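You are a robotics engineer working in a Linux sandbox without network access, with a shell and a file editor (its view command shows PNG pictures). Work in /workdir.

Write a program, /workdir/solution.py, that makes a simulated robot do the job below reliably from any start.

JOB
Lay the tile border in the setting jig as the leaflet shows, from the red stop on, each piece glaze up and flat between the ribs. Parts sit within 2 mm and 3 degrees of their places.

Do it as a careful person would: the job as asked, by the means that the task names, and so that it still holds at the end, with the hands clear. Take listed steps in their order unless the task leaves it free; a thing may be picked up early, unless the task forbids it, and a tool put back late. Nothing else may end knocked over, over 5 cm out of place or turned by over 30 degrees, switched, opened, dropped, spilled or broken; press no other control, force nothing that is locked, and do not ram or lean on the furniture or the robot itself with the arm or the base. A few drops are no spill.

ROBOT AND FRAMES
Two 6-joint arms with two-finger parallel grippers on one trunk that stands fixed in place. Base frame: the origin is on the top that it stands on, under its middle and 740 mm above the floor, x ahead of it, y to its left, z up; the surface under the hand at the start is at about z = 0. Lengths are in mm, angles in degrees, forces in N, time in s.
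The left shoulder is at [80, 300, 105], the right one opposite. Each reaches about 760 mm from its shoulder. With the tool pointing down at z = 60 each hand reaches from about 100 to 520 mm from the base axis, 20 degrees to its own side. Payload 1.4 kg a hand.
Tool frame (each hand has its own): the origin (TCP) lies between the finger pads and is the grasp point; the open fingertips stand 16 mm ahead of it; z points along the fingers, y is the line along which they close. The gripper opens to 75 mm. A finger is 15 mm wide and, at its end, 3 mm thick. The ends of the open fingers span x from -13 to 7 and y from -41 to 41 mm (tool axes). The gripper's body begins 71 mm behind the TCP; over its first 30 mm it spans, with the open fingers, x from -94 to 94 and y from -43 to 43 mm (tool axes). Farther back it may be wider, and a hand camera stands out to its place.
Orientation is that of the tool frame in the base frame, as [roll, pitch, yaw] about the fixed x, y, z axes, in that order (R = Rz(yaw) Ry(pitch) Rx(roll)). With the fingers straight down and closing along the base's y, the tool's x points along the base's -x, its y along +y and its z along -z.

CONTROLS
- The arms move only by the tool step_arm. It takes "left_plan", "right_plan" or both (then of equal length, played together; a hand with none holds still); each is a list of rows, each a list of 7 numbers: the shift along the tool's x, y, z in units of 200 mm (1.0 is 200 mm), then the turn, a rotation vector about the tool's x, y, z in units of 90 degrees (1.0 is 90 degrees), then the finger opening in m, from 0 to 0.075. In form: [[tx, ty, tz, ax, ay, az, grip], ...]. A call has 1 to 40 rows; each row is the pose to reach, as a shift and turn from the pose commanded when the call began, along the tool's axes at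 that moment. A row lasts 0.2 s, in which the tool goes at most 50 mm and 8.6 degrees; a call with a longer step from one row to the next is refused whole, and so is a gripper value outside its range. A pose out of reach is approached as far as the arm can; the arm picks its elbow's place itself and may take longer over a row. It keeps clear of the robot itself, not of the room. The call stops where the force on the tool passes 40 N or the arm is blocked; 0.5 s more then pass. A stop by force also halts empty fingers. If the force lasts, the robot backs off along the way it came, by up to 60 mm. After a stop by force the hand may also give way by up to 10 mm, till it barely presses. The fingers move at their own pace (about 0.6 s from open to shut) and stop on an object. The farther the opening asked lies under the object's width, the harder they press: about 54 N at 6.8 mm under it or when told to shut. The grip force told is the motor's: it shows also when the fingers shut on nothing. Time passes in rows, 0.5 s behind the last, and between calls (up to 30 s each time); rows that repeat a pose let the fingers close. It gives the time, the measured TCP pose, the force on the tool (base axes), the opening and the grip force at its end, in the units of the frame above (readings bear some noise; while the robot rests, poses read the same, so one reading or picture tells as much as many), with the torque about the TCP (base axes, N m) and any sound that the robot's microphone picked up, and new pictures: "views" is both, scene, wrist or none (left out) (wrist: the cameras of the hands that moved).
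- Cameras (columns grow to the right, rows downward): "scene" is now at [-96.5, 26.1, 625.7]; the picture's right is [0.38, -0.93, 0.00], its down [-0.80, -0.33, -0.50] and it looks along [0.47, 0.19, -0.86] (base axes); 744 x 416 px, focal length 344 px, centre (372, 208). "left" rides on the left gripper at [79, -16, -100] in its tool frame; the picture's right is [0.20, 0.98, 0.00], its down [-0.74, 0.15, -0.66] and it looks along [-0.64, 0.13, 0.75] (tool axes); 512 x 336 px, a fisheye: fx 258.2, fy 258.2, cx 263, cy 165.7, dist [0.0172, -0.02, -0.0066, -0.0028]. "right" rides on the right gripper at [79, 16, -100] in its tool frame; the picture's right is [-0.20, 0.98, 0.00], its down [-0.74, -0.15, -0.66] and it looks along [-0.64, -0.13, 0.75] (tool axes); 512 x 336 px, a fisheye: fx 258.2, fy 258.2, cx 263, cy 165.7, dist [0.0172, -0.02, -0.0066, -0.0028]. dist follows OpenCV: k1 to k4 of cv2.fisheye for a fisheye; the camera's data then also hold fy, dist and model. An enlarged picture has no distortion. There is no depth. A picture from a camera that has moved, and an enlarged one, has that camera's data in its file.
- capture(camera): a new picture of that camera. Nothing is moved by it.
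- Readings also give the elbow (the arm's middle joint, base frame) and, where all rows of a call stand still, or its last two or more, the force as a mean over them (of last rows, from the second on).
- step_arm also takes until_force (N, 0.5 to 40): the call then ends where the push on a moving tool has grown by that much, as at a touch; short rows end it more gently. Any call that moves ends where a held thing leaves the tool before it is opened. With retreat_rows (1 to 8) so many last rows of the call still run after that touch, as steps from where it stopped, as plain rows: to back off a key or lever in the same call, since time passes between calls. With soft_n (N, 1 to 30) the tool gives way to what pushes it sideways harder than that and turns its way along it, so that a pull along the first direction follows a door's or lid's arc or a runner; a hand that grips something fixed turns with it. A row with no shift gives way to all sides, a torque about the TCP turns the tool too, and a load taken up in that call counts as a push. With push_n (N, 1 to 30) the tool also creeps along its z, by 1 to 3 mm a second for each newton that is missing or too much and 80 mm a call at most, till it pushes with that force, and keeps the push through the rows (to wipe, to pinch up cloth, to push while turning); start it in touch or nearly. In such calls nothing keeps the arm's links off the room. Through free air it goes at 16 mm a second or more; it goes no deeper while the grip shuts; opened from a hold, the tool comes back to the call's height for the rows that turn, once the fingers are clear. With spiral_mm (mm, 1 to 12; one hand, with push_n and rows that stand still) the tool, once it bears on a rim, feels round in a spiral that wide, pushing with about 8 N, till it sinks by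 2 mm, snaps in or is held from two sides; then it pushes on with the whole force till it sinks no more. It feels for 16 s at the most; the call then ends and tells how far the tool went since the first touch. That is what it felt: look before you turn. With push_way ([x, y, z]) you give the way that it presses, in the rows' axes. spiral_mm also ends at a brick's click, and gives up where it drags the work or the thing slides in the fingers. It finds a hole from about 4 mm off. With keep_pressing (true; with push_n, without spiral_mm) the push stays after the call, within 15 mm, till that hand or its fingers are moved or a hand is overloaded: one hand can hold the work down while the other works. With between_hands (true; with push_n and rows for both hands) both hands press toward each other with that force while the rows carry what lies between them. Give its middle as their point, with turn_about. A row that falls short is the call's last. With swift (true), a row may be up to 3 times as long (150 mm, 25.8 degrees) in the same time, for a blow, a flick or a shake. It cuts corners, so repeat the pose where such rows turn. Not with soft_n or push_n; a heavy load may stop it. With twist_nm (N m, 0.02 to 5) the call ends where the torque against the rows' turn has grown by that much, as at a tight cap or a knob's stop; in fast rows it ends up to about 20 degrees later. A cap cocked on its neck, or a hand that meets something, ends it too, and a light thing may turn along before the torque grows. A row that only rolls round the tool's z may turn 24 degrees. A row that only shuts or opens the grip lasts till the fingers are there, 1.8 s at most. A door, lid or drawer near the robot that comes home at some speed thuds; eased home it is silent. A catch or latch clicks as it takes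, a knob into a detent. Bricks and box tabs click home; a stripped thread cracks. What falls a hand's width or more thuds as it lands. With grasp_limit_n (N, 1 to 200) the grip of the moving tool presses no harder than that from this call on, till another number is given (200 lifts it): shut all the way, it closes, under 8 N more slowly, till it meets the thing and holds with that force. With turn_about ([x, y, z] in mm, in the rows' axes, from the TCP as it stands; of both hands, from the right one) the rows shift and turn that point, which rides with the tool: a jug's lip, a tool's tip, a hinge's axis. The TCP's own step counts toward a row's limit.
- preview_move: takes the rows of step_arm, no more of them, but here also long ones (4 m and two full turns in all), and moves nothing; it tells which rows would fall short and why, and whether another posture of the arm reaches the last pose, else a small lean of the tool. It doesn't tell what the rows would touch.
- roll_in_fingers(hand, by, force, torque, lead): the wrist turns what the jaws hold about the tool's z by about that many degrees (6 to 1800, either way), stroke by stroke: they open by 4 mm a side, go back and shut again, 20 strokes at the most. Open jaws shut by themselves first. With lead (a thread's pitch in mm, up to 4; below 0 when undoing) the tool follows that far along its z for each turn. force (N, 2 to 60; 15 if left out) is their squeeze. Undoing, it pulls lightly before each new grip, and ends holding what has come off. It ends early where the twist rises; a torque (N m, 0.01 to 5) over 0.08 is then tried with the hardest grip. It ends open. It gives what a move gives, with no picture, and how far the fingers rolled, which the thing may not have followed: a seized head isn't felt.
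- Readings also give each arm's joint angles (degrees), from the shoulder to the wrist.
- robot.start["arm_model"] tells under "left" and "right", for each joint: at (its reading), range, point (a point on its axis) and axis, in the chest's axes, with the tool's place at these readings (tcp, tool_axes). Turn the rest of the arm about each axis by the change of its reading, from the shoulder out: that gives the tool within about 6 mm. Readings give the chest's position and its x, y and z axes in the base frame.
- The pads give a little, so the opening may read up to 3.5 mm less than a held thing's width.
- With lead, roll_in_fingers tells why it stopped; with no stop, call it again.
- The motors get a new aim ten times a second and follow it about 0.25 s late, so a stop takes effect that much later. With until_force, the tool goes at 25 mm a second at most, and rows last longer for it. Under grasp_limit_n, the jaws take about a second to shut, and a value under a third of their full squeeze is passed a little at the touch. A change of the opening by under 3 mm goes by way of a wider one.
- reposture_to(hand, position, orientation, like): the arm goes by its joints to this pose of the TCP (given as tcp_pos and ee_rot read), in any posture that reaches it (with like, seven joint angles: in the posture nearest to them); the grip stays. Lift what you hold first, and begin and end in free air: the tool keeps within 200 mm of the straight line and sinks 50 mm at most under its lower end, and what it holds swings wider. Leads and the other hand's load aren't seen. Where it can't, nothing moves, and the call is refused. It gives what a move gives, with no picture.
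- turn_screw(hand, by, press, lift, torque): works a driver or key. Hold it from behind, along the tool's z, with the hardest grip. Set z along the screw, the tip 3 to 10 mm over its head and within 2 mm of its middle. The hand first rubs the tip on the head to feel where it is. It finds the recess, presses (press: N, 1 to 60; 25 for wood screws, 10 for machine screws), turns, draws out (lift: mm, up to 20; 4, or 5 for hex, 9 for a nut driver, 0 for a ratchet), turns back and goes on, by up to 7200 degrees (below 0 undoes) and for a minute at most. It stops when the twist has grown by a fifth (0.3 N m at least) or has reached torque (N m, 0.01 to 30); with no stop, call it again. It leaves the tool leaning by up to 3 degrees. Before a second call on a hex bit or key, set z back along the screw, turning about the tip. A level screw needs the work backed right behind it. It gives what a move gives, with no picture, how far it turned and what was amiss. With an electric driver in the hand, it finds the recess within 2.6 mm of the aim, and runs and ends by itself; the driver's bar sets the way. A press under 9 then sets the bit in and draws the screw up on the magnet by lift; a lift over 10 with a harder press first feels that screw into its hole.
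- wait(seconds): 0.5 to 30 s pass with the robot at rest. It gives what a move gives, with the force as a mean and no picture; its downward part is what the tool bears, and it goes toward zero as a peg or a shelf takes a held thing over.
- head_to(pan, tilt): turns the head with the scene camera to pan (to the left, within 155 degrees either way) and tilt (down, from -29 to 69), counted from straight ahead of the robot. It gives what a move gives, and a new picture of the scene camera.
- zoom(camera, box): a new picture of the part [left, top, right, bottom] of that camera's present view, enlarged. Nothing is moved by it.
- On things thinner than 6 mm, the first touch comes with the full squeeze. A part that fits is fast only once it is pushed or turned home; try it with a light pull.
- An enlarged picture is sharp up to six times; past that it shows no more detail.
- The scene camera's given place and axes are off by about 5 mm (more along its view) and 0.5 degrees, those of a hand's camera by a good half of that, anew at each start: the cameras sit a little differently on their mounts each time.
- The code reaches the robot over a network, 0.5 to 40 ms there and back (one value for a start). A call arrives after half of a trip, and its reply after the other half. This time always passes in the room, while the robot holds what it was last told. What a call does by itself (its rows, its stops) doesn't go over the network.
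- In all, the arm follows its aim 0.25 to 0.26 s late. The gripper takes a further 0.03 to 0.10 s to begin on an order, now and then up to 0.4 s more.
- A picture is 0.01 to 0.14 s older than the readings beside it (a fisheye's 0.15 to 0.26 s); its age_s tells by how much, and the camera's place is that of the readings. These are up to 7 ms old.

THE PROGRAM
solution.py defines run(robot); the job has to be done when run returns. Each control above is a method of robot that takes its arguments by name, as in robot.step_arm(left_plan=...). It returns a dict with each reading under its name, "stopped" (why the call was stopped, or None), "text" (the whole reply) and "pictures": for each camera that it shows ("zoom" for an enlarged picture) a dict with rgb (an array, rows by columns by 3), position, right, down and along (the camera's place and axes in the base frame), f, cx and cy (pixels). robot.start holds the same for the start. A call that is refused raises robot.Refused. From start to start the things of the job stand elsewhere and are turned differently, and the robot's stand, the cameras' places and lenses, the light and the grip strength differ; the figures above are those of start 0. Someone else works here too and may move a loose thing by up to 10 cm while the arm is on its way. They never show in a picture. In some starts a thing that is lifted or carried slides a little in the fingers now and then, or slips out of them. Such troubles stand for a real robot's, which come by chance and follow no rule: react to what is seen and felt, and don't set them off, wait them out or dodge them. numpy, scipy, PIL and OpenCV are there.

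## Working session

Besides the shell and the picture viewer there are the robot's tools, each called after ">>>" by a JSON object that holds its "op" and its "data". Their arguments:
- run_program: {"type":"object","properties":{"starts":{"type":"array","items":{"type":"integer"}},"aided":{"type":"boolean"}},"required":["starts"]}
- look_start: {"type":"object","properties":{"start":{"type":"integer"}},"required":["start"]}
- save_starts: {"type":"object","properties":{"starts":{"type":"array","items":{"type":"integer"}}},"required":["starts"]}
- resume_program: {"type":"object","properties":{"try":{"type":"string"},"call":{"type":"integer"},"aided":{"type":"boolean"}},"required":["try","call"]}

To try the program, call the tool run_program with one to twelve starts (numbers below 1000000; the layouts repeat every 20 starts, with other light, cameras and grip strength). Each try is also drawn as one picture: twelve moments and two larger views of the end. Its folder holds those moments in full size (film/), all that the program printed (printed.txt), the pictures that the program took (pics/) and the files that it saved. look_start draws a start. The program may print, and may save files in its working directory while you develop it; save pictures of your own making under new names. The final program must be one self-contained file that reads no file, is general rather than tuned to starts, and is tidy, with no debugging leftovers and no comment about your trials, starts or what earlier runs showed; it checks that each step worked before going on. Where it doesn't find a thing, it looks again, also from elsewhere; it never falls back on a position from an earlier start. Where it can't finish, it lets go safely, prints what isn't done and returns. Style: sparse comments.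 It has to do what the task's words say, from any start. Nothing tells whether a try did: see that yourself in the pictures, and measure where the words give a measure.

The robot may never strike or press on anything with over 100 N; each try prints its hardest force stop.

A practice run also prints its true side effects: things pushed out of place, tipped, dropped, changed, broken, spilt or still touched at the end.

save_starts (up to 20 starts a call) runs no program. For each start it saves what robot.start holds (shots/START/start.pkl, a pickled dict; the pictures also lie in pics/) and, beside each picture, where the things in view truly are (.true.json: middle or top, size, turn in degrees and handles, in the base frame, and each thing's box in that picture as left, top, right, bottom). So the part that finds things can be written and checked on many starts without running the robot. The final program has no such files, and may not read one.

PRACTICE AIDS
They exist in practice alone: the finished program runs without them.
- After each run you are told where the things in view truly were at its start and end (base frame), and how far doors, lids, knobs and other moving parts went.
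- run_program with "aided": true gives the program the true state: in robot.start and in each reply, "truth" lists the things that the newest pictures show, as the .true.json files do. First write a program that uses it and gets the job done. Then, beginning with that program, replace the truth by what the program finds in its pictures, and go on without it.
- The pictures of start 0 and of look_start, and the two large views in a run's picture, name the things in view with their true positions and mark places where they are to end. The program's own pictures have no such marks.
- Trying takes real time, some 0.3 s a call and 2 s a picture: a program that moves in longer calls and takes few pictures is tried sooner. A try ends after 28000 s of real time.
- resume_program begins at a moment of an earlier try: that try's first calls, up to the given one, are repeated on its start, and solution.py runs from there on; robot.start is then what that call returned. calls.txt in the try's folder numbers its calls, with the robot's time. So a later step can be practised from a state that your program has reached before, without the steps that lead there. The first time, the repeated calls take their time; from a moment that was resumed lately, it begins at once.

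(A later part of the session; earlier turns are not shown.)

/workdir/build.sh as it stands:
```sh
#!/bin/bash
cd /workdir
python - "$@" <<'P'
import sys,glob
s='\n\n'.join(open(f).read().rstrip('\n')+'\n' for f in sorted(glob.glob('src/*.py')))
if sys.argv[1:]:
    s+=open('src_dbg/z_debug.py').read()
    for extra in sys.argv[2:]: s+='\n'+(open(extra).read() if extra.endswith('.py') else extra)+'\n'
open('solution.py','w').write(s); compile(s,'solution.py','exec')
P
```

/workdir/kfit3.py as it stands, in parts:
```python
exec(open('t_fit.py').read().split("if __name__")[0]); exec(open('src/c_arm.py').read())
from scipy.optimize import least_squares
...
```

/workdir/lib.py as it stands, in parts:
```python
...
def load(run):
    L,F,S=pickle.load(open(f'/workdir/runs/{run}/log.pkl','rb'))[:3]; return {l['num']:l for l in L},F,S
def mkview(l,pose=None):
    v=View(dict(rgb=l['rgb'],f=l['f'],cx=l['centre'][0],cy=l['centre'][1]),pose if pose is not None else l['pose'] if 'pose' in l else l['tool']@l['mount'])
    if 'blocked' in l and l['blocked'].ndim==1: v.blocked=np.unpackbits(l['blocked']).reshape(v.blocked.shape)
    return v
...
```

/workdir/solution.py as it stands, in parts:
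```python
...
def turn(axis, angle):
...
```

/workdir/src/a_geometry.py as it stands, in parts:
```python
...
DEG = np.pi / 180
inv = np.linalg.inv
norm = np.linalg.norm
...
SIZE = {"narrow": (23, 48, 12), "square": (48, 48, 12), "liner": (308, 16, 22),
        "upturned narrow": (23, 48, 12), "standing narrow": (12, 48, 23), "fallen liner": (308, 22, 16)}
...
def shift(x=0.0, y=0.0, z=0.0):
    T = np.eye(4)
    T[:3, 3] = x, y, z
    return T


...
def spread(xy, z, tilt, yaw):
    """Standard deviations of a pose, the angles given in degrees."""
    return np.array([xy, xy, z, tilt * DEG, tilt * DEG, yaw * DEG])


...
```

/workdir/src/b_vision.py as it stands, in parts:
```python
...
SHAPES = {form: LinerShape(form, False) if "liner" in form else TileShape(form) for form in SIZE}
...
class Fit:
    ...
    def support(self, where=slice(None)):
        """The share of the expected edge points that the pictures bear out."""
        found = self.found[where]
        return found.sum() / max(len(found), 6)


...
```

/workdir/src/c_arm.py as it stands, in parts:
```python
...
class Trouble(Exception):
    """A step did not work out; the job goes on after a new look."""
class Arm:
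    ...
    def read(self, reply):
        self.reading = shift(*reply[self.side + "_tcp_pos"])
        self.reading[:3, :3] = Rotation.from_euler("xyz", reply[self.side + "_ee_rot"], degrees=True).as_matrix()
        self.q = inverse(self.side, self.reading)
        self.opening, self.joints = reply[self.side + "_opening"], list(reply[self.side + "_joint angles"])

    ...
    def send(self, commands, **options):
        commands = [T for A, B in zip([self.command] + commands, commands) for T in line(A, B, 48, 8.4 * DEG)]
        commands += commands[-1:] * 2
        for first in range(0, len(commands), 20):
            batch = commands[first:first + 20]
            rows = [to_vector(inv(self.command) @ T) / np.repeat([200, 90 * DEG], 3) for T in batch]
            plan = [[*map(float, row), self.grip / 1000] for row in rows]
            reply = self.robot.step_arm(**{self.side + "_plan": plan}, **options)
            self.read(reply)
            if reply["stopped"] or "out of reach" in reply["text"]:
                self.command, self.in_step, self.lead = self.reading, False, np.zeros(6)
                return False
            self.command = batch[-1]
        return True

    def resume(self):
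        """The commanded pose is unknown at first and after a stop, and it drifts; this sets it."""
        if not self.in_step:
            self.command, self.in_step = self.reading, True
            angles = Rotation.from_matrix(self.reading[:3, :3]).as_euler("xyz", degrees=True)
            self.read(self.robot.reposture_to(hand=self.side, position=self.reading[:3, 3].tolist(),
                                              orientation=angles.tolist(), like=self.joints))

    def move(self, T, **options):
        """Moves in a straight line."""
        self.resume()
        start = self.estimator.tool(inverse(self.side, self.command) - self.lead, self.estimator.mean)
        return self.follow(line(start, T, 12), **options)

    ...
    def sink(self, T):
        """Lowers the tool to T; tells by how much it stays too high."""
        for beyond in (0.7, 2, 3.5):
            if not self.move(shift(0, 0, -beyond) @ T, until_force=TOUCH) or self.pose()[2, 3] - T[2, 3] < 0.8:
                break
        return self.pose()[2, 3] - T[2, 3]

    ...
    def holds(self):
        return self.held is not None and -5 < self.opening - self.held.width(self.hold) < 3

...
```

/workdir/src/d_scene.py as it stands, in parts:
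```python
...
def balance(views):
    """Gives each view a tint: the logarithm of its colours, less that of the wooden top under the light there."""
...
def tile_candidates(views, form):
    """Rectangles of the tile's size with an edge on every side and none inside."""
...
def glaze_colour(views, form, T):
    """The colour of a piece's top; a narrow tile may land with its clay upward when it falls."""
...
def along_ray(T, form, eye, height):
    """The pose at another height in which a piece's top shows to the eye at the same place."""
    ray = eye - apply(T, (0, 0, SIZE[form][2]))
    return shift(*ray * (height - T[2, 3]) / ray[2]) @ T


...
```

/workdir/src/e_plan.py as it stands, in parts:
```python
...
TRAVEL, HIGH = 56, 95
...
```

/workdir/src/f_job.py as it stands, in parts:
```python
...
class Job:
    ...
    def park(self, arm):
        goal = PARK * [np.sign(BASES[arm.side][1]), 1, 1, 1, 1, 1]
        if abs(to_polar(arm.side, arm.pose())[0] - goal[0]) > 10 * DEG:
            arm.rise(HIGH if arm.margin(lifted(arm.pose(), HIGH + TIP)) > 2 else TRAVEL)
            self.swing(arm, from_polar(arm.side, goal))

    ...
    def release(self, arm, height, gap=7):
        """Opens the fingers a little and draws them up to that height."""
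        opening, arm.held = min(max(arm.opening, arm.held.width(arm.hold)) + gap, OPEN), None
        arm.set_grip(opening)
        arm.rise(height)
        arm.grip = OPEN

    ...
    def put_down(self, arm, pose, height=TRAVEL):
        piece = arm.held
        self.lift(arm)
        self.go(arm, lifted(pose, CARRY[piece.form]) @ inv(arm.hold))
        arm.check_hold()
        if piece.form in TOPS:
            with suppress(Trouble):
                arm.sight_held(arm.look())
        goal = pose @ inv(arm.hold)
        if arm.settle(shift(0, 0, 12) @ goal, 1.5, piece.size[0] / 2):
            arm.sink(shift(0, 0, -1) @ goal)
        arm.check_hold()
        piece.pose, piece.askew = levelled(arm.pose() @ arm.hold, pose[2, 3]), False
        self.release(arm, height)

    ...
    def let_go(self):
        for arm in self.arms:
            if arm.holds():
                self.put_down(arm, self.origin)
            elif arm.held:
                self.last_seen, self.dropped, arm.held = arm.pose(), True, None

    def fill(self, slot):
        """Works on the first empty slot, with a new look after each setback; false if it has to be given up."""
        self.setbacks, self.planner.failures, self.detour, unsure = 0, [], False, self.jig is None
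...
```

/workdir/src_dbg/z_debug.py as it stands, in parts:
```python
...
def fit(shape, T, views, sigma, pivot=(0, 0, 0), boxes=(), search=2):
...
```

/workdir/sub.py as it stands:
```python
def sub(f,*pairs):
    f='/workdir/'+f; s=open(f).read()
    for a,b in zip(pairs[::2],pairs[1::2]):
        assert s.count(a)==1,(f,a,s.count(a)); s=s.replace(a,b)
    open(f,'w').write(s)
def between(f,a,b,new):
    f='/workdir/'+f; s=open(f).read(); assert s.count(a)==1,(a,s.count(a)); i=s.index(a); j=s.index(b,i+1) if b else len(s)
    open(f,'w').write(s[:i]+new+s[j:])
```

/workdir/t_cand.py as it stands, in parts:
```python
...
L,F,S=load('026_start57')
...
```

```bash
cd /workdir; grep -E "ODD|TROUBLE|ROLL|TURNOVER|LAID|LOCATE|PUT|PICK|SETUP|touch|STOPPED|grasped|INJ|TEXT" runs/033_start136/dbg.txt | cut -c1-170 | tail -22; grep -E "File .*line [0-9]+, in" runs/033_start136/dbg.txt | awk '{print $NF}' | tr '\n' ' '; tail -4 runs/033_start136/calls.txt | cut -c1-250; for s in 135 126 129; do echo == $s; grep -E "ODD|TROUBLE|ROLL|LOCATE|PICK|STOPPED|INJ|TEXT" runs/033_start$s/dbg.txt | cut -c1-150 | uniq -f1 | tail -n +3| head -13; done
```

```text
[509] grasped 47.1 upturned narrow hold [-0.65 -0.    0.15  0.    0.11  0.  ]
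[509] TURNOVER call 259 upturned narrow
[509] PUT call 259 [170. 160.   0.]
[525] ROLL upturned narrow 1 [170.85 159.13] 80
[531]   touch 5.7 2 tipz 4.0
[543]   touch -1.5 6 tipz 5.6
[546] ROLL standing narrow 1 [171.36 162.08] 80
[552]   touch 3.3 2 tipz 3.5
[566]   touch -6.0 7 tipz 0.5
[586] PICK call 308 left  blue narrow [172.55 171.77   0.  ] spin 180 tilt 0 
[608]   touch 1.1 2 tipz 0.2
[614] grasped 47.2 narrow hold [0.24 0.   0.48 0.   0.11 0.  ]
[629] INJECTED DROP blue narrow [262.81 227.3  100.09]
[629] TROUBLE the blue narrow is not in the fingers call 330 pic 22
[643]   ODD blue narrow tile [212.0, 225.0, 6.0] yaw -46.0 tilt 180 [0.0, 12.0]
[643] PICK call 340 left ASKEW blue upturned narrow [204.27 228.92  10.  ] spin 180 tilt 8 
[664]   LOCATE [210.28 228.78   1.1    1.38  -0.42 134.53] rough [203.71 224.8   10.  ] TRUE blue narrow tile [212.0, 225.0, 6.0] yaw -46.0 tilt 180 z [0.0, 12.0]
[680] TROUBLE the blue upturned narrow did not come between the fingers call 354 pic 24
[695]   ODD blue narrow tile [121.0, 204.0, 6.0] yaw -58.0 tilt 180 [0.0, 12.0]
[695] PICK call 365 right ASKEW blue upturned narrow [111.9  205.89  10.  ] spin 0 tilt 24 
[722]   LOCATE [108.02 209.91   1.14  25.98 -13.97 119.73] rough [104.14 199.62  10.  ] TRUE blue narrow tile [121.0, 204.0, 6.0] yaw -58.0 tilt 180 z [0.0, 12.0]
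[728] TEXT 375 ["right hand out of reach, approached as far as the arm can: row 2 (row 2: the arm would meet the robot's body; short by 11.0 mm and 0.0 degrees)"]
run _run fill2 fill advance pick2 g pick pick_askew take_up g grasp g settle move move resume call call _answer 372 721.7 s step_arm
373 721.7 s zoom
374 727.1 s step_arm
375 728.3 s step_arm
== 135
[221]   ODD blue narrow tile [289.0, -348.0, 6.0] yaw -74.0 tilt 180 [0.0, 12.0]
[221] PICK call 114 right ASKEW blue upturned narrow [ 278.32 -340.06   10.  ] spin 180 tilt 0 
[242]   LOCATE [ 291.63 -350.48    2.03  -12.21    8.03  106.15] rough [ 279.91 -338.57   10.  ] TRUE blue narrow tile [289.0, -348.0, 6.0] yaw -74.0 
[270] INJECTED DROP blue upturned narrow [ 231.99 -122.94  101.57]
[270] TROUBLE the blue upturned narrow is not in the fingers call 135 pic 16
[285]   ODD blue narrow tile [250.0, -151.0, 17.0] yaw -85.0 tilt 159 [4.0, 31.0]
[285] PICK call 146 right ASKEW blue upturned narrow [ 244.97 -148.95   10.  ] spin 0 tilt 0 
[307]   LOCATE [ 251.22 -151.58   14.48   -6.28  -10.82   90.9 ] rough [ 246.64 -147.36   10.  ] TRUE blue narrow tile [250.0, -151.0, 17.0] yaw -85.0
[340] INJECTED DROP blue upturned narrow [ 294.69 -279.51  101.21]
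[340] TROUBLE the blue upturned narrow is not in the fingers call 170 pic 18
[353]   ODD blue narrow tile [284.0, -280.0, 22.0] yaw -177.0 tilt 133 [0.0, 43.0]
[353] TROUBLE no blue narrow is in sight and in reach call 180 pic 18
[361]   ODD blue narrow tile [284.0, -280.0, 22.0] yaw -177.0 tilt 133 [0.0, 43.0]
== 126
[180] PICK call 95 right ASKEW blue standing narrow [233.58 -81.    10.  ] spin 180 tilt 0 
[205]   LOCATE [233.34 -80.38   0.21  -1.22   2.78 159.81] rough [229.4  -79.52  10.  ] TRUE blue narrow tile [239.0, -82.0, 12.0] yaw -20.0 tilt 90 z
[219] TROUBLE the blue standing narrow did not come between the fingers call 109 pic 16
[235]   ODD blue narrow tile [189.0, -100.0, 12.0] yaw -21.0 tilt 90 [0.0, 23.0]
[235] PICK call 120 right ASKEW blue standing narrow [184.46 -97.35  10.  ] spin 0 tilt 0 
[260]   LOCATE [182.74 -97.92  -0.7    7.47  -1.96 159.85] rough [180.04 -95.79  10.  ] TRUE blue narrow tile [189.0, -100.0, 12.0] yaw -21.0 tilt 90 
[285] ROLL standing narrow 1 [214.17 -80.42] 160
[320]   ODD blue narrow tile [219.0, -82.0, 6.0] yaw 161.0 tilt 180 [0.0, 12.0]
[320] PICK call 165 right ASKEW blue upturned narrow [209.78 -81.42  10.  ] spin 180 tilt 0 
[341]   LOCATE [214.11 -80.88   1.48 -16.57   3.73 159.48] rough [205.62 -79.99  10.  ] TRUE blue narrow tile [219.0, -82.0, 6.0] yaw 161.0 tilt 180 z
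[382] ROLL upturned narrow 1 [200.01 -78.85] -20
[400] ROLL standing narrow 1 [202.83 -79.87] -20
[437] PICK call 228 right ASKEW blue narrow [213.93 -83.09   0.  ] spin 180 tilt 0 relay [ 305. -120.]
== 129
[199] PICK call 96 left ASKEW blue upturned narrow [270.56 365.41  10.  ] spin 0 tilt 0 
[217]   LOCATE [273.62 375.35  -0.09   6.4   -5.18  98.3 ] rough [266.57 367.49  10.  ] TRUE blue narrow tile [280.0, 379.0, 6.0] yaw 99.0 tilt 180 z 
[250] INJECTED DROP blue upturned narrow [237.97 171.5  101.51]
[250] TROUBLE the blue upturned narrow is not in the fingers call 119 pic 16
[265]   ODD blue narrow tile [242.0, 250.0, 12.0] yaw -21.0 tilt 90 [0.0, 23.0]
[265] PICK call 130 left ASKEW blue standing narrow [234.65 241.85  10.  ] spin 0 tilt 0 
[284]   LOCATE [234.87 246.12  -0.92   0.71  -0.49  12.03] rough [230.68 243.92  10.  ] TRUE blue narrow tile [242.0, 250.0, 12.0] yaw -21.0 tilt 90 z
[316] ROLL standing narrow 1 [139.84 -39.86] 20
[352] PICK call 177 left  blue narrow [157.15 -36.01   0.  ] spin 0 tilt 0 relay [140.  20.]
[399] PICK call 200 left  blue narrow [144.82  15.67   0.  ] spin 0 tilt 0 
[428] INJECTED DROP blue narrow [224.74  90.23 100.5 ]
[428] TROUBLE the blue narrow is not in the fingers call 219 pic 23
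[444]   ODD blue narrow tile [227.0, 59.0, 6.0] yaw 34.0 tilt 180 [0.0, 12.0]
```

```bash
cd /workdir && python - <<'E'
from sub import *
between('src/c_arm.py','    def resume(self):','    def move(self','''    def resume(self):
        """The commanded pose is unknown at first and after a stop, and it drifts; this sets it. Where that is refused,
        the reading stands in for it during one move."""
        if not self.in_step:
            self.command = self.reading
            angles = Rotation.from_matrix(self.reading[:3, :3]).as_euler("xyz", degrees=True)
            with suppress(self.robot.Refused):
                self.read(self.robot.reposture_to(hand=self.side, position=self.reading[:3, 3].tolist(),
                                                  orientation=angles.tolist(), like=self.joints))
                self.in_step = True

''')
sub('src/c_arm.py','''            reply = self.robot.step_arm(**{self.side + "_plan": plan}, **options)
''','''            try:
                reply = self.robot.step_arm(**{self.side + "_plan": plan}, **options)
            except self.robot.Refused as refusal:
                raise Trouble(f"a move was refused ({refusal})") from refusal
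''')
sub('src/f_job.py','''            if arm.holds():
                arm.sink(shift(0, 0, -(arm.pose() @ arm.hold)[2, 3]) @ arm.pose())
                self.release(arm, HIGH)
            arm.held = None
            with suppress(Trouble):
                self.park(arm)
''','''            with suppress(Trouble):
                if arm.holds():
                    arm.sink(shift(0, 0, -(arm.pose() @ arm.hold)[2, 3]) @ arm.pose())
                    self.release(arm, HIGH)
                arm.held = None
                self.park(arm)
''')
E
cat > t_lt.py <<'E'
import os; os.environ['OMP_NUM_THREADS']='1'; os.environ['OPENBLAS_NUM_THREADS']='1'
exec(open('/workdir/lib.py').read())
cv2.setNumThreads(1)
from multiprocessing import Pool
def one(f):
    L,pose,form,eye=pickle.load(open(f,'rb')); views=[mkview(l) for l in L]
    C=[t for l in L for t in l['truth'] if t['name'].endswith('tile')]
    t=min(C,key=lambda t:norm(pose[:2,3]-t['centre'][:2])) if C else None
    if t and norm(pose[:2,3]-t['centre'][:2])>35: t=None
    top=shift(0,0,SIZE[form][2])
    def best(guesses,sigma): return max((fit(SHAPES[form],along_ray(pose,form,eye,h)@top@lean@inv(top),views,sigma,search=3) for h,lean in guesses),key=Fit.support)
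    lv=best([(h,shift()) for h in (0,4,10)],spread(5,2.5,0.7,6)); fr=best([(h,shift()) for h in range(2,44,6)],spread(4,4,10,6))
    tl=lambda F:np.arccos(F.pose[2,2])/DEG
    return f"{f[14:-4]} {form:16} true {t and (t['tilt'],t['foot_top_z'][0])} level {lv.support():.2f} z{lv.pose[2,3]:.0f} t{tl(lv):.0f} free {fr.support():.2f} z{fr.pose[2,3]:.0f} t{tl(fr):.0f} d{norm((lv.pose-fr.pose)[:2,3]):.0f}"
if __name__=='__main__':
    for r in Pool(2).imap(one,sorted(glob.glob('/workdir/runs/03[1-9]_*/lt*.pkl'))): print(r)
E
python t_lt.py; ls runs/033_start135/odd*; cat > /tmp/t135.py <<'E'
exec(open('/workdir/lib.py').read())
for f in sorted(glob.glob('/workdir/runs/033_start135/odd*'))[3:6]:
    S=pickle.load(open(f,'rb')); V=[mkview(s) for s in S]; balance(V)
    print([(form,round(float(s),2),T[:2,3].round().tolist(),glaze_colour(V,form,T)) for form in ('narrow','standing narrow') for s,_,T in tile_candidates(V,form) if norm(T[:2,3]-[284,-280])<35])
E
python /tmp/t135.py
```

```text
031_start110/lt022 square           true (17, 0.0) level 0.48 z3 t1 free 0.77 z6 t19 d1
031_start110/lt024 square           true (0, 26.0) level 0.48 z14 t1 free 0.86 z28 t0 d7
031_start110/lt026 square           true (0, 29.0) level 0.39 z10 t0 free 0.83 z31 t0 d6
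031_start110/lt039 narrow           true (42, 22.0) level 0.60 z20 t0 free 0.91 z28 t42 d4
031_start115/lt025 square           true (21, 0.0) level 0.48 z13 t2 free 0.88 z12 t22 d2
032_start120/lt016 upturned narrow  true (180, 0.0) level 0.70 z3 t0 free 0.70 z3 t1 d0
032_start123/lt016 upturned narrow  true (180, 0.0) level 0.90 z-1 t1 free 0.88 z-1 t3 d0
032_start123/lt018 upturned narrow  true None level 0.34 z0 t0 free 0.36 z2 t10 d2
032_start123/lt020 upturned narrow  true None level 0.30 z4 t0 free 0.33 z12 t29 d6
032_start123/lt022 standing narrow  true None level 0.18 z-0 t0 free 0.24 z3 t25 d27
032_start123/lt024 standing narrow  true None level 0.18 z9 t0 free 0.21 z3 t9 d2
033_start126/lt016 standing narrow  true (90, 0.0) level 0.77 z0 t1 free 0.77 z0 t2 d0
033_start126/lt018 standing narrow  true (90, 0.0) level 0.70 z2 t0 free 0.77 z-1 t5 d2
033_start126/lt020 upturned narrow  true (180, 0.0) level 0.81 z1 t1 free 0.87 z1 t12 d1
033_start126/lt022 narrow           true (0, 0.0) level 0.82 z-1 t1 free 0.87 z-1 t3 d0
033_start126/lt026 narrow           true (0, 26.0) level 0.71 z23 t0 free 0.82 z25 t2 d1
033_start129/lt016 upturned narrow  true (180, 0.0) level 0.73 z-0 t0 free 0.81 z-0 t7 d1
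033_start129/lt018 standing narrow  true (90, 0.0) level 0.77 z-1 t0 free 0.77 z-1 t1 d0
033_start129/lt025 upturned narrow  true (180, 0.0) level 0.76 z3 t1 free 0.66 z2 t14 d2
033_start131/lt018 standing narrow  true (90, 4.0) level 0.75 z7 t1 free 0.83 z4 t6 d2
033_start131/lt020 standing narrow  true (90, 4.0) level 0.83 z5 t0 free 0.82 z5 t1 d0
033_start131/lt022 upturned narrow  true (180, 0.0) level 0.69 z0 t1 free 0.77 z0 t4 d0
033_start135/lt016 upturned narrow  true (180, 0.0) level 0.76 z1 t1 free 0.80 z2 t13 d1
033_start135/lt018 upturned narrow  true (159, 4.0) level 0.55 z17 t0 free 0.73 z14 t11 d1
033_start136/lt016 upturned narrow  true (180, 0.0) level 0.80 z1 t1 free 0.85 z0 t5 d1
033_start136/lt018 upturned narrow  true (180, 0.0) level 0.84 z1 t1 free 0.86 z1 t5 d1
033_start136/lt020 upturned narrow  true (180, 0.0) level 0.72 z2 t1 free 0.80 z1 t4 d1
033_start136/lt024 upturned narrow  true (180, 0.0) level 0.83 z1 t0 free 0.84 z1 t1 d0
033_start136/lt026 upturned narrow  true (180, 0.0) level 0.74 z2 t0 free 0.66 z3 t4 d1
033_start138/lt016 upturned narrow  true (180, 0.0) level 0.77 z1 t1 free 0.87 z0 t5 d1
033_start138/lt018 upturned narrow  true (180, 0.0) level 0.87 z-0 t0 free 0.86 z-0 t1 d0
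033_start138/lt020 upturned narrow  true (180, 0.0) level 0.83 z0 t1 free 0.85 z-0 t4 d1
runs/033_start135/odd01.pkl
runs/033_start135/odd02.pkl
runs/033_start135/odd03.pkl
runs/033_start135/odd04.pkl
runs/033_start135/odd05.pkl
runs/033_start135/odd06.pkl
runs/033_start135/odd07.pkl
runs/033_start135/odd08.pkl
runs/033_start135/odd09.pkl
runs/033_start135/odd10.pkl
[]
[]
[]
```

```bash
cd /workdir && python - <<'E'
from sub import *
between('src/f_job.py','        flat = [(height, shift()) for height','        if best.support() < 0.6:\n            raise Trouble(f"the {piece} cannot be made out")','''
        def best_of(heights, tilt, leans=(shift(),)):
            guesses = [along_ray(piece.pose, piece.form, eye, h) @ top @ lean @ inv(top)
                       for h in heights for lean in leans]
            return max((fit(SHAPES[piece.form], T, views, spread(4, 4, tilt, 6), search=3) for T in guesses),
                       key=Fit.support)

        best = best_of((0, 4, 10), 0.7)
        if best.support() < 0.68 or best.pose[2, 3] > 8:
            best = best_of(range(2, 44, 6), 10)
            if best.support() < 0.75:
                steep = best_of((6, 14), 10, [turn(axis, a * DEG) for axis in (0, 1) for a in (-55, -30, 30, 55)])
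                best = steep if steep.support() > best.support() + 0.06 else best
''')
E
./build.sh && awk 'length>120{print FILENAME": "FNR}' solution.py; python -m pyflakes solution.py 2>&1 | head; python -c "import solution"; wc -l solution.py; rm -rf keep/src_034; mkdir keep/src_034; cp src/*.py keep/src_034/; cp solution.py keep/clean_034.py
```

```text
python3.13: No module named pyflakes
1827 solution.py
```

>>> {"op": "run_program", "data": {"starts": [1010,1011,1012,1013,1014,1015,1016,1017,1018,1019], "aided": false}}

```text
start 1010: the program ran to its end; ended at 1037 s after 629 calls; force stops 0; side effects: none; picture: runs/034_start1010/film.png
truly, at the start (base frame, mm): setting jig middle [387.0, 175.0, 16.0], turned 70.0 degrees; blue narrow tile middle [251.0, 471.0, 10.0], turned -86.0 degrees; white square tile middle [349.0, 594.0, 10.0], turned 84.0 degrees; orange narrow tile middle [470.0, -83.0, 10.0], turned 164.0 degrees; green square tile middle [248.0, 571.0, 10.0], turned -84.0 degrees; orange narrow tile middle [441.0, 475.0, 10.0], turned -91.0 degrees; white square tile middle [268.0, -83.0, 10.0], turned -98.0 degrees; blue narrow tile middle [398.0, -92.0, 10.0], turned -91.0 degrees; green square tile middle [359.0, 452.0, 10.0], turned -31.0 degrees; black pencil liner middle [361.0, -166.0, 15.0], turned -5.0 degrees; black pencil liner middle [356.0, -220.0, 15.0], turned -5.0 degrees; grey trim tray middle [362.0, -154.0, 7.0], turned -95.0 degrees; grey tile tray middle [345.0, 528.0, 7.0], turned -89.0 degrees; white narrow tile middle [334.0, -91.0, 10.0], turned -5.0 degrees; red t-shirt middle [670.0, -231.0, 34.0]; grey square tile middle [438.0, 575.0, 10.0], turned -92.0 degrees
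truly, at the end (base frame, mm): setting jig middle [387.0, 175.0, 16.0], turned 70.0 degrees; blue narrow tile middle [339.0, 41.0, 28.0], turned 70.0 degrees; white square tile middle [352.0, 78.0, 28.0], turned -110.0 degrees; orange narrow tile middle [392.0, 188.0, 28.0], turned -110.0 degrees; green square tile middle [431.0, 298.0, 28.0], turned 160.0 degrees; orange narrow tile middle [365.0, 115.0, 28.0], turned 70.0 degrees; white square tile middle [405.0, 224.0, 28.0], turned -110.0 degrees; blue narrow tile middle [418.0, 261.0, 28.0], turned 71.0 degrees; green square tile middle [378.0, 150.0, 28.0], turned -110.0 degrees; black pencil liner middle [354.0, 187.0, 33.0], turned 70.0 degrees; black pencil liner middle [420.0, 163.0, 33.0], turned 70.0 degrees
The border is laid.

start 1011: the program ran to its end; ended at 1078 s after 654 calls; force stops 0; side effects: none; picture: runs/034_start1011/film.png
truly, at the start (base frame, mm): setting jig middle [370.0, 160.0, 16.0], turned -90.0 degrees; blue narrow tile middle [267.0, 436.0, 10.0], turned -93.0 degrees; white square tile middle [364.0, 544.0, 10.0], turned 46.0 degrees; orange narrow tile middle [475.0, -99.0, 10.0], turned -89.0 degrees; green square tile middle [277.0, 536.0, 10.0], turned -91.0 degrees; orange narrow tile middle [456.0, 417.0, 10.0], turned -98.0 degrees; white square tile middle [275.0, -98.0, 10.0], turned -94.0 degrees; blue narrow tile middle [405.0, -98.0, 10.0], turned -87.0 degrees; green square tile middle [362.0, 432.0, 10.0], turned -97.0 degrees; black pencil liner middle [374.0, -174.0, 15.0], turned -1.0 degrees; black pencil liner middle [372.0, -228.0, 15.0], turned -1.0 degrees; grey trim tray middle [374.0, -162.0, 7.0], turned -91.0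 degrees; white narrow tile middle [341.0, -101.0, 10.0], turned -1.0 degrees; grey tile tray middle [367.0, 481.0, 7.0], turned -96.0 degrees; red t-shirt middle [670.0, -231.0, 34.0]; grey square tile middle [466.0, 516.0, 10.0], turned -99.0 degrees
truly, at the end (base frame, mm): setting jig middle [370.0, 160.0, 16.0], turned -90.0 degrees; blue narrow tile middle [370.0, 302.0, 28.0], turned -90.0 degrees; white square tile middle [370.0, 263.0, 28.0], turned 0.0 degrees; orange narrow tile middle [370.0, 146.0, 28.0], turned 90.0 degrees; green square tile middle [370.0, 186.0, 28.0], turned 0.0 degrees; orange narrow tile middle [370.0, 225.0, 28.0], turned 89.0 degrees; white square tile middle [370.0, 108.0, 28.0], turned -90.0 degrees; blue narrow tile middle [370.0, 69.0, 28.0], turned -90.0 degrees; green square tile middle [370.0, 30.0, 28.0], turned -180.0 degrees; black pencil liner middle [406.0, 160.0, 33.0], turned 90.0 degrees; black pencil liner middle [335.0, 160.0, 33.0], turned 90.0 degrees
The border is laid.

start 1012: the program ran to its end; ended at 1055 s after 647 calls; force stops 0; side effects: none; picture: runs/034_start1012/film.png
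truly, at the start (base frame, mm): setting jig middle [358.0, 181.0, 16.0], turned 160.0 degrees; blue narrow tile middle [252.0, 450.0, 10.0], turned -102.0 degrees; white square tile middle [375.0, 534.0, 10.0], turned -42.0 degrees; orange narrow tile middle [463.0, -97.0, 10.0], turned -87.0 degrees; green square tile middle [278.0, 546.0, 10.0], turned -100.0 degrees; orange narrow tile middle [435.0, 400.0, 10.0], turned -107.0 degrees; white square tile middle [263.0, -102.0, 10.0], turned -92.0 degrees; blue narrow tile middle [391.0, -115.0, 10.0], turned -73.0 degrees; green square tile middle [361.0, 426.0, 10.0], turned 128.0 degrees; black pencil liner middle [364.0, -175.0, 15.0], turned 1.0 degrees; black pencil liner middle [363.0, -328.0, 11.0], turned 177.0 degrees; grey trim tray middle [363.0, -163.0, 7.0], turned -89.0 degrees; white narrow tile middle [329.0, -104.0, 10.0], turned 1.0 degrees; grey tile tray middle [358.0, 478.0, 7.0], turned -105.0 degrees; red t-shirt middle [670.0, -231.0, 34.0]; grey square tile middle [461.0, 496.0, 10.0], turned -108.0 degrees
truly, at the end (base frame, mm): setting jig middle [358.0, 181.0, 16.0], turned 160.0 degrees; blue narrow tile middle [492.0, 132.0, 28.0], turned 160.0 degrees; white square tile middle [455.0, 145.0, 28.0], turned -110.0 degrees; orange narrow tile middle [346.0, 186.0, 28.0], turned -20.0 degrees; green square tile middle [237.0, 226.0, 28.0], turned -110.0 degrees; orange narrow tile middle [418.0, 159.0, 28.0], turned 160.0 degrees; white square tile middle [309.0, 199.0, 28.0], turned -20.0 degrees; blue narrow tile middle [272.0, 213.0, 28.0], turned -21.0 degrees; green square tile middle [382.0, 172.0, 28.0], turned 70.0 degrees; black pencil liner middle [345.0, 148.0,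 33.0], turned 160.0 degrees; black pencil liner middle [370.0, 214.0, 33.0], turned -20.0 degrees
The border is laid.

start 1013: the program ran to its end; ended at 740 s after 479 calls; force stops 0; side effects: none; picture: runs/034_start1013/film.png
truly, at the start (base frame, mm): setting jig middle [270.0, 210.0, 16.0], turned -90.0 degrees; blue narrow tile middle [183.0, 498.0, 10.0], turned -86.0 degrees; white square tile middle [276.0, 600.0, 10.0], turned -93.0 degrees; orange narrow tile middle [375.0, -50.0, 10.0], turned -88.0 degrees; green square tile middle [181.0, 598.0, 10.0], turned -84.0 degrees; orange narrow tile middle [373.0, 501.0, 10.0], turned -91.0 degrees; white square tile middle [175.0, -53.0, 10.0], turned -93.0 degrees; blue narrow tile middle [305.0, -50.0, 10.0], turned -86.0 degrees; green square tile middle [278.0, 505.0, 10.0], turned -90.0 degrees; black pencil liner middle [275.0, -127.0, 15.0], turned 0.0 degrees; black pencil liner middle [275.0, -181.0, 15.0], turned 0.0 degrees; tile border leaflet middle [572.0, 211.0, 133.0], turned -94.0 degrees; red t-shirt middle [570.0, -181.0, 34.0]; grey trim tray middle [275.0, -115.0, 7.0], turned -90.0 degrees; grey tile tray middle [277.0, 555.0, 7.0], turned -89.0 degrees; white narrow tile middle [241.0, -55.0, 10.0], turned 0.0 degrees
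truly, at the end (base frame, mm): setting jig middle [270.0, 210.0, 16.0], turned -90.0 degrees; blue narrow tile middle [270.0, 353.0, 28.0], turned -90.0 degrees; white square tile middle [270.0, 158.0, 28.0], turned -180.0 degrees; orange narrow tile middle [270.0, 197.0, 28.0], turned -90.0 degrees; green square tile middle [270.0, 80.0, 28.0], turned 180.0 degrees; orange narrow tile middle [270.0, 274.0, 28.0], turned -90.0 degrees; white square tile middle [270.0, 314.0, 28.0], turned 1.0 degrees; blue narrow tile middle [270.0, 119.0, 28.0], turned -90.0 degrees; green square tile middle [270.0, 236.0, 28.0], turned -90.0 degrees; black pencil liner middle [234.0, 210.0, 33.0], turned 90.0 degrees; black pencil liner middle [306.0, 210.0, 33.0], turned 90.0 degrees
The border is laid.

start 1014: the program ran to its end; ended at 1145 s after 676 calls; force stops 0; side effects: none; picture: runs/034_start1014/film.png
truly, at the start (base frame, mm): setting jig middle [379.0, 174.0, 16.0], turned 38.0 degrees; blue narrow tile middle [237.0, 473.0, 10.0], turned -99.0 degrees; white square tile middle [350.0, 552.0, 10.0], turned -106.0 degrees; orange narrow tile middle [472.0, -72.0, 10.0], turned -80.0 degrees; green square tile middle [257.0, 571.0, 10.0], turned -97.0 degrees; orange narrow tile middle [423.0, 435.0, 10.0], turned -104.0 degrees; white square tile middle [274.0, -102.0, 10.0], turned -85.0 degrees; blue narrow tile middle [394.0, -64.0, 10.0], turned -82.0 degrees; green square tile middle [342.0, 429.0, 10.0], turned 31.0 degrees; black pencil liner middle [384.0, -162.0, 15.0], turned 8.0 degrees; black pencil liner middle [391.0, -215.0, 15.0], turned 8.0 degrees; grey trim tray middle [382.0, -150.0, 7.0], turned -82.0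 degrees; white narrow tile middle [340.0, -95.0, 10.0], turned 8.0 degrees; grey tile tray middle [341.0, 508.0, 7.0], turned -102.0 degrees; grey square tile middle [443.0, 533.0, 10.0], turned -105.0 degrees; red t-shirt middle [670.0, -231.0, 34.0]
truly, at the end (base frame, mm): setting jig middle [379.0, 174.0, 16.0], turned 39.0 degrees; blue narrow tile middle [267.0, 85.0, 28.0], turned 39.0 degrees; white square tile middle [298.0, 109.0, 28.0], turned 128.0 degrees; orange narrow tile middle [389.0, 183.0, 28.0], turned 38.0 degrees; green square tile middle [481.0, 255.0, 28.0], turned -141.0 degrees; orange narrow tile middle [328.0, 134.0, 28.0], turned 39.0 degrees; white square tile middle [420.0, 207.0, 28.0], turned 39.0 degrees; blue narrow tile middle [450.0, 231.0, 28.0], turned 39.0 degrees; green square tile middle [359.0, 158.0, 28.0], turned -51.0 degrees; black pencil liner middle [357.0, 201.0, 33.0], turned -141.0 degrees; black pencil liner middle [401.0, 146.0, 33.0], turned -141.0 degrees
Looking again: the blue narrow is not where it was.
The border is laid.

start 1015: the program ran to its end; ended at 1031 s after 617 calls; force stops 0; side effects: none; picture: runs/034_start1015/film.png
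truly, at the start (base frame, mm): setting jig middle [370.0, 160.0, 16.0], turned -90.0 degrees; blue narrow tile middle [245.0, 448.0, 10.0], turned -149.0 degrees; white square tile middle [329.0, 562.0, 10.0], turned -119.0 degrees; orange narrow tile middle [457.0, -82.0, 10.0], turned -84.0 degrees; green square tile middle [251.0, 557.0, 10.0], turned -80.0 degrees; orange narrow tile middle [449.0, 474.0, 10.0], turned -87.0 degrees; white square tile middle [261.0, -116.0, 10.0], turned -116.0 degrees; blue narrow tile middle [387.0, -86.0, 10.0], turned -82.0 degrees; green square tile middle [354.0, 471.0, 10.0], turned -86.0 degrees; black pencil liner middle [362.0, -165.0, 15.0], turned 4.0 degrees; black pencil liner middle [365.0, -259.0, 15.0], turned 3.0 degrees; grey trim tray middle [361.0, -153.0, 7.0], turned -86.0 degrees; grey tile tray middle [350.0, 520.0, 7.0], turned -85.0 degrees; white narrow tile middle [324.0, -96.0, 10.0], turned 4.0 degrees; grey square tile middle [441.0, 573.0, 10.0], turned -88.0 degrees; red t-shirt middle [670.0, -231.0, 34.0]
truly, at the end (base frame, mm): setting jig middle [370.0, 160.0, 16.0], turned -90.0 degrees; blue narrow tile middle [370.0, 303.0, 28.0], turned -90.0 degrees; white square tile middle [370.0, 264.0, 28.0], turned -180.0 degrees; orange narrow tile middle [370.0, 147.0, 28.0], turned 90.0 degrees; green square tile middle [370.0, 185.0, 28.0], turned -90.0 degrees; orange narrow tile middle [370.0, 224.0, 28.0], turned 90.0 degrees; white square tile middle [370.0, 108.0, 28.0], turned 180.0 degrees; blue narrow tile middle [370.0, 69.0, 28.0], turned -90.0 degrees; green square tile middle [370.0, 30.0, 28.0], turned 180.0 degrees; black pencil liner middle [406.0, 160.0, 33.0], turned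 90.0 degrees; black pencil liner middle [334.0, 160.0, 33.0], turned 90.0 degrees
The border is laid.

start 1016: the program ran to its end; ended at 863 s after 564 calls; force stops 0; side effects: none; picture: runs/034_start1016/film.png
truly, at the start (base frame, mm): setting jig middle [320.0, 210.0, 16.0], turned -90.0 degrees; blue narrow tile middle [224.0, 509.0, 10.0], turned -92.0 degrees; white square tile middle [338.0, 620.0, 10.0], turned -131.0 degrees; orange narrow tile middle [425.0, -50.0, 10.0], turned -88.0 degrees; green square tile middle [216.0, 616.0, 10.0], turned -139.0 degrees; orange narrow tile middle [413.0, 491.0, 10.0], turned -97.0 degrees; white square tile middle [225.0, -53.0, 10.0], turned -93.0 degrees; blue narrow tile middle [355.0, -50.0, 10.0], turned -86.0 degrees; green square tile middle [309.0, 498.0, 10.0], turned -73.0 degrees; black pencil liner middle [325.0, -127.0, 15.0], turned 0.0 degrees; black pencil liner middle [325.0, -181.0, 15.0], turned 0.0 degrees; grey trim tray middle [325.0, -115.0, 7.0], turned -90.0 degrees; tile border leaflet middle [637.0, 205.0, 133.0], turned -91.0 degrees; red t-shirt middle [620.0, -181.0, 34.0]; white narrow tile middle [291.0, -55.0, 10.0], turned 0.0 degrees; grey tile tray middle [323.0, 555.0, 7.0], turned -95.0 degrees
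truly, at the end (base frame, mm): setting jig middle [320.0, 210.0, 16.0], turned -90.0 degrees; blue narrow tile middle [320.0, 352.0, 28.0], turned -90.0 degrees; white square tile middle [320.0, 313.0, 28.0], turned -180.0 degrees; orange narrow tile middle [321.0, 197.0, 28.0], turned -90.0 degrees; green square tile middle [320.0, 235.0, 28.0], turned 180.0 degrees; orange narrow tile middle [320.0, 274.0, 28.0], turned -90.0 degrees; white square tile middle [320.0, 158.0, 28.0], turned 0.0 degrees; blue narrow tile middle [320.0, 119.0, 28.0], turned -90.0 degrees; green square tile middle [320.0, 81.0, 28.0], turned 90.0 degrees; black pencil liner middle [284.0, 210.0, 33.0], turned 90.0 degrees; black pencil liner middle [355.0, 210.0, 33.0], turned 90.0 degrees
Looking again: the green square is not in the fingers.
The border is laid.

start 1017: the program ran to its end; ended at 822 s after 524 calls; force stops 0; side effects: none; picture: runs/034_start1017/film.png
truly, at the start (base frame, mm): setting jig middle [306.0, 195.0, 16.0], turned -2.0 degrees; blue narrow tile middle [204.0, 506.0, 10.0], turned -94.0 degrees; white square tile middle [302.0, 574.0, 10.0], turned -95.0 degrees; orange narrow tile middle [425.0, -50.0, 10.0], turned -88.0 degrees; green square tile middle [216.0, 605.0, 10.0], turned -92.0 degrees; orange narrow tile middle [393.0, 482.0, 10.0], turned -99.0 degrees; white square tile middle [225.0, -53.0, 10.0], turned -93.0 degrees; blue narrow tile middle [360.0, -32.0, 10.0], turned 40.0 degrees; green square tile middle [299.0, 499.0, 10.0], turned -98.0 degrees; black pencil liner middle [325.0, -127.0, 15.0], turned 0.0 degrees; black pencil liner middle [327.0, -277.0, 11.0], turned 5.0 degrees; grey tile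 tray middle [305.0, 549.0, 7.0], turned -97.0 degrees; grey trim tray middle [325.0, -115.0, 7.0], turned -90.0 degrees; grey square tile middle [405.0, 582.0, 10.0], turned -100.0 degrees; red t-shirt middle [620.0, -181.0, 34.0]; white narrow tile middle [291.0, -55.0, 10.0], turned 0.0 degrees
truly, at the end (base frame, mm): setting jig middle [306.0, 195.0, 16.0], turned -2.0 degrees; blue narrow tile middle [163.0, 200.0, 28.0], turned 178.0 degrees; white square tile middle [202.0, 199.0, 28.0], turned -92.0 degrees; orange narrow tile middle [319.0, 194.0, 28.0], turned -2.0 degrees; green square tile middle [436.0, 190.0, 28.0], turned 178.0 degrees; orange narrow tile middle [242.0, 198.0, 28.0], turned 178.0 degrees; white square tile middle [358.0, 193.0, 28.0], turned -2.0 degrees; blue narrow tile middle [397.0, 191.0, 28.0], turned 178.0 degrees; green square tile middle [280.0, 196.0, 28.0], turned -93.0 degrees; black pencil liner middle [305.0, 160.0, 33.0], turned -2.0 degrees; black pencil liner middle [307.0, 230.0, 33.0], turned -2.0 degrees
The border is laid.

start 1018: the program ran to its end; ended at 1236 s after 739 calls; force stops 0; side effects: none; picture: runs/034_start1018/film.png
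truly, at the start (base frame, mm): setting jig middle [370.0, 160.0, 16.0], turned -90.0 degrees; blue narrow tile middle [243.0, 462.0, 10.0], turned 168.0 degrees; white square tile middle [335.0, 570.0, 10.0], turned -85.0 degrees; orange narrow tile middle [470.0, -89.0, 10.0], turned -88.0 degrees; green square tile middle [241.0, 555.0, 10.0], turned -76.0 degrees; orange narrow tile middle [447.0, 507.0, 10.0], turned 171.0 degrees; white square tile middle [270.0, -93.0, 10.0], turned -93.0 degrees; blue narrow tile middle [400.0, -89.0, 10.0], turned -86.0 degrees; green square tile middle [351.0, 477.0, 10.0], turned -82.0 degrees; black pencil liner middle [371.0, -167.0, 15.0], turned 0.0 degrees; black pencil liner middle [371.0, -221.0, 15.0], turned 0.0 degrees; grey trim tray middle [370.0, -155.0, 7.0], turned -90.0 degrees; grey tile tray middle [343.0, 526.0, 7.0], turned -81.0 degrees; white narrow tile middle [336.0, -95.0, 10.0], turned 0.0 degrees; grey square tile middle [429.0, 586.0, 10.0], turned -84.0 degrees; red t-shirt middle [670.0, -231.0, 34.0]
truly, at the end (base frame, mm): setting jig middle [370.0, 160.0, 16.0], turned -90.0 degrees; blue narrow tile middle [370.0, 302.0, 28.0], turned -90.0 degrees; white square tile middle [370.0, 263.0, 28.0], turned -90.0 degrees; orange narrow tile middle [370.0, 146.0, 28.0], turned 90.0 degrees; green square tile middle [370.0, 185.0, 28.0], turned -90.0 degrees; orange narrow tile middle [370.0, 224.0, 28.0], turned -90.0 degrees; white square tile middle [370.0, 108.0, 28.0], turned -90.0 degrees; blue narrow tile middle [370.0, 69.0, 28.0], turned -90.0 degrees; green square tile middle [370.0, 31.0, 28.0], turned 180.0 degrees; black pencil liner middle [335.0, 160.0, 33.0], turned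 90.0 degrees; black pencil liner middle [406.0, 160.0, 33.0], turned 90.0 degrees
Looking again: the black liner is not in the fingers.
Looking again: the black liner is not in the fingers.
The border is laid.

start 1019: the program ran to its end; ended at 811 s after 502 calls; force stops 0; side effects: none; picture: runs/034_start1019/film.png
truly, at the start (base frame, mm): setting jig middle [326.0, 82.0, 16.0], turned -1.0 degrees; blue narrow tile middle [198.0, 395.0, 10.0], turned -96.0 degrees; white square tile middle [307.0, 480.0, 10.0], turned -103.0 degrees; orange narrow tile middle [429.0, -118.0, 10.0], turned -85.0 degrees; green square tile middle [213.0, 494.0, 10.0], turned -94.0 degrees; orange narrow tile middle [385.0, 382.0, 10.0], turned 52.0 degrees; white square tile middle [229.0, -132.0, 10.0], turned -90.0 degrees; blue narrow tile middle [359.0, -122.0, 10.0], turned -83.0 degrees; green square tile middle [308.0, 401.0, 10.0], turned 37.0 degrees; black pencil liner middle [333.0, -201.0, 15.0], turned 3.0 degrees; black pencil liner middle [313.0, -409.0, 11.0], turned -20.0 degrees; grey trim tray middle [333.0, -189.0, 7.0], turned -87.0 degrees; grey square tile middle [401.0, 466.0, 10.0], turned -102.0 degrees; grey tile tray middle [300.0, 435.0, 7.0], turned -99.0 degrees; white narrow tile middle [295.0, -131.0, 10.0], turned 3.0 degrees; red t-shirt middle [620.0, -281.0, 34.0]
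truly, at the end (base frame, mm): setting jig middle [326.0, 82.0, 16.0], turned -1.0 degrees; blue narrow tile middle [417.0, 79.0, 28.0], turned 179.0 degrees; white square tile middle [379.0, 81.0, 28.0], turned 178.0 degrees; orange narrow tile middle [339.0, 82.0, 28.0], turned 179.0 degrees; green square tile middle [301.0, 83.0, 28.0], turned -91.0 degrees; orange narrow tile middle [261.0, 84.0, 28.0], turned -2.0 degrees; white square tile middle [223.0, 85.0, 28.0], turned 89.0 degrees; blue narrow tile middle [183.0, 86.0, 28.0], turned -1.0 degrees; green square tile middle [455.0, 79.0, 28.0], turned -1.0 degrees; black pencil liner middle [325.0, 47.0, 33.0], turned -2.0 degrees; black pencil liner middle [327.0, 117.0, 33.0], turned 179.0 degrees
The border is laid.
```

```bash
cd /workdir && cmp solution.py keep/clean_034.py && echo same && cat > check_end.py <<'E'
import numpy as np,sys
order='bN wS oN gS oN wS bN gS'.split(); X=[-142.4,-103.5,-64.6,-25.7,13.2,52.1,91.0,129.9]
slots=[(k,x,0,28) for k,x in zip(order,X)]+[('L',0,s*35.4,33) for s in(-1,1)]
names='bN wS oN gS oN wS bN gS L L'.split()
for line in sys.stdin:
    s,j,rest=line.split('|'); jx,jy,ja=map(float,j.split()); P=np.array([[float(v) for v in p.split()] for p in rest.split(';')])
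    c,sn=np.cos(np.radians(ja)),np.sin(np.radians(ja)); used=set(); dmax=amax=0; flat=True
    for n,(x,y,z,a) in zip(names,P):
        u,v=c*(x-jx)+sn*(y-jy),-sn*(x-jx)+c*(y-jy)
        d,i=min((np.hypot(u-sx,v-sy),i) for i,(k,sx,sy,_) in enumerate(slots) if k==n); used.add(i); flat&=z==slots[i][3]
        q=90 if n.endswith('S') else 180; dmax=max(dmax,d); amax=max(amax,abs((a-ja+q/2)%q-q/2))
    print(s,'slots',len(used),'seated',flat,'worst %.1f mm %.0f deg'%(dmax,amax))
E
python check_end.py <<'E'
1010|387 175 70|339 41 28 70;352 78 28 -110;392 188 28 -110;431 298 28 160;365 115 28 70;405 224 28 -110;418 261 28 71;378 150 28 -110;354 187 33 70;420 163 33 70
1011|370 160 -90|370 302 28 -90;370 263 28 0;370 146 28 90;370 186 28 0;370 225 28 89;370 108 28 -90;370 69 28 -90;370 30 28 -180;406 160 33 90;335 160 33 90
1012|358 181 160|492 132 28 160;455 145 28 -110;346 186 28 -20;237 226 28 -110;418 159 28 160;309 199 28 -20;272 213 28 -21;382 172 28 70;345 148 33 160;370 214 33 -20
1013|270 210 -90|270 353 28 -90;270 158 28 -180;270 197 28 -90;270 80 28 180;270 274 28 -90;270 314 28 1;270 119 28 -90;270 236 28 -90;234 210 33 90;306 210 33 90
1014|379 174 39|267 85 28 39;298 109 28 128;389 183 28 38;481 255 28 -141;328 134 28 39;420 207 28 39;450 231 28 39;359 158 28 -51;357 201 33 -141;401 146 33 -141
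1015|370 160 -90|370 303 28 -90;370 264 28 -180;370 147 28 90;370 185 28 -90;370 224 28 90;370 108 28 180;370 69 28 -90;370 30 28 180;406 160 33 90;334 160 33 90
1016|320 210 -90|320 352 28 -90;320 313 28 -180;321 197 28 -90;320 235 28 180;320 274 28 -90;320 158 28 0;320 119 28 -90;320 81 28 90;284 210 33 90;355 210 33 90
1017|306 195 -2|163 200 28 178;202 199 28 -92;319 194 28 -2;436 190 28 178;242 198 28 178;358 193 28 -2;397 191 28 178;280 196 28 -93;305 160 33 -2;307 230 33 -2
1018|370 160 -90|370 302 28 -90;370 263 28 -90;370 146 28 90;370 185 28 -90;370 224 28 -90;370 108 28 -90;370 69 28 -90;370 31 28 180;335 160 33 90;406 160 33 90
1019|326 82 -1|417 79 28 179;379 81 28 178;339 82 28 179;301 83 28 -91;261 84 28 -2;223 85 28 89;183 86 28 -1;455 79 28 -1;325 47 33 -2;327 117 33 179
E
ls runs/034_start1018/film | tail -4
```

```text
same
1010 slots 10 seated True worst 1.0 mm 1 deg
1011 slots 10 seated True worst 0.8 mm 1 deg
1012 slots 10 seated True worst 1.2 mm 1 deg
1013 slots 10 seated True worst 0.6 mm 1 deg
1014 slots 10 seated True worst 1.5 mm 1 deg
1015 slots 10 seated True worst 0.7 mm 0 deg
1016 slots 10 seated True worst 1.0 mm 0 deg
1017 slots 10 seated True worst 0.9 mm 1 deg
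1018 slots 10 seated True worst 0.9 mm 0 deg
1019 slots 10 seated True worst 1.6 mm 1 deg
08_844s.png
09_998s.png
10_1122s.png
11_1236s.png
```

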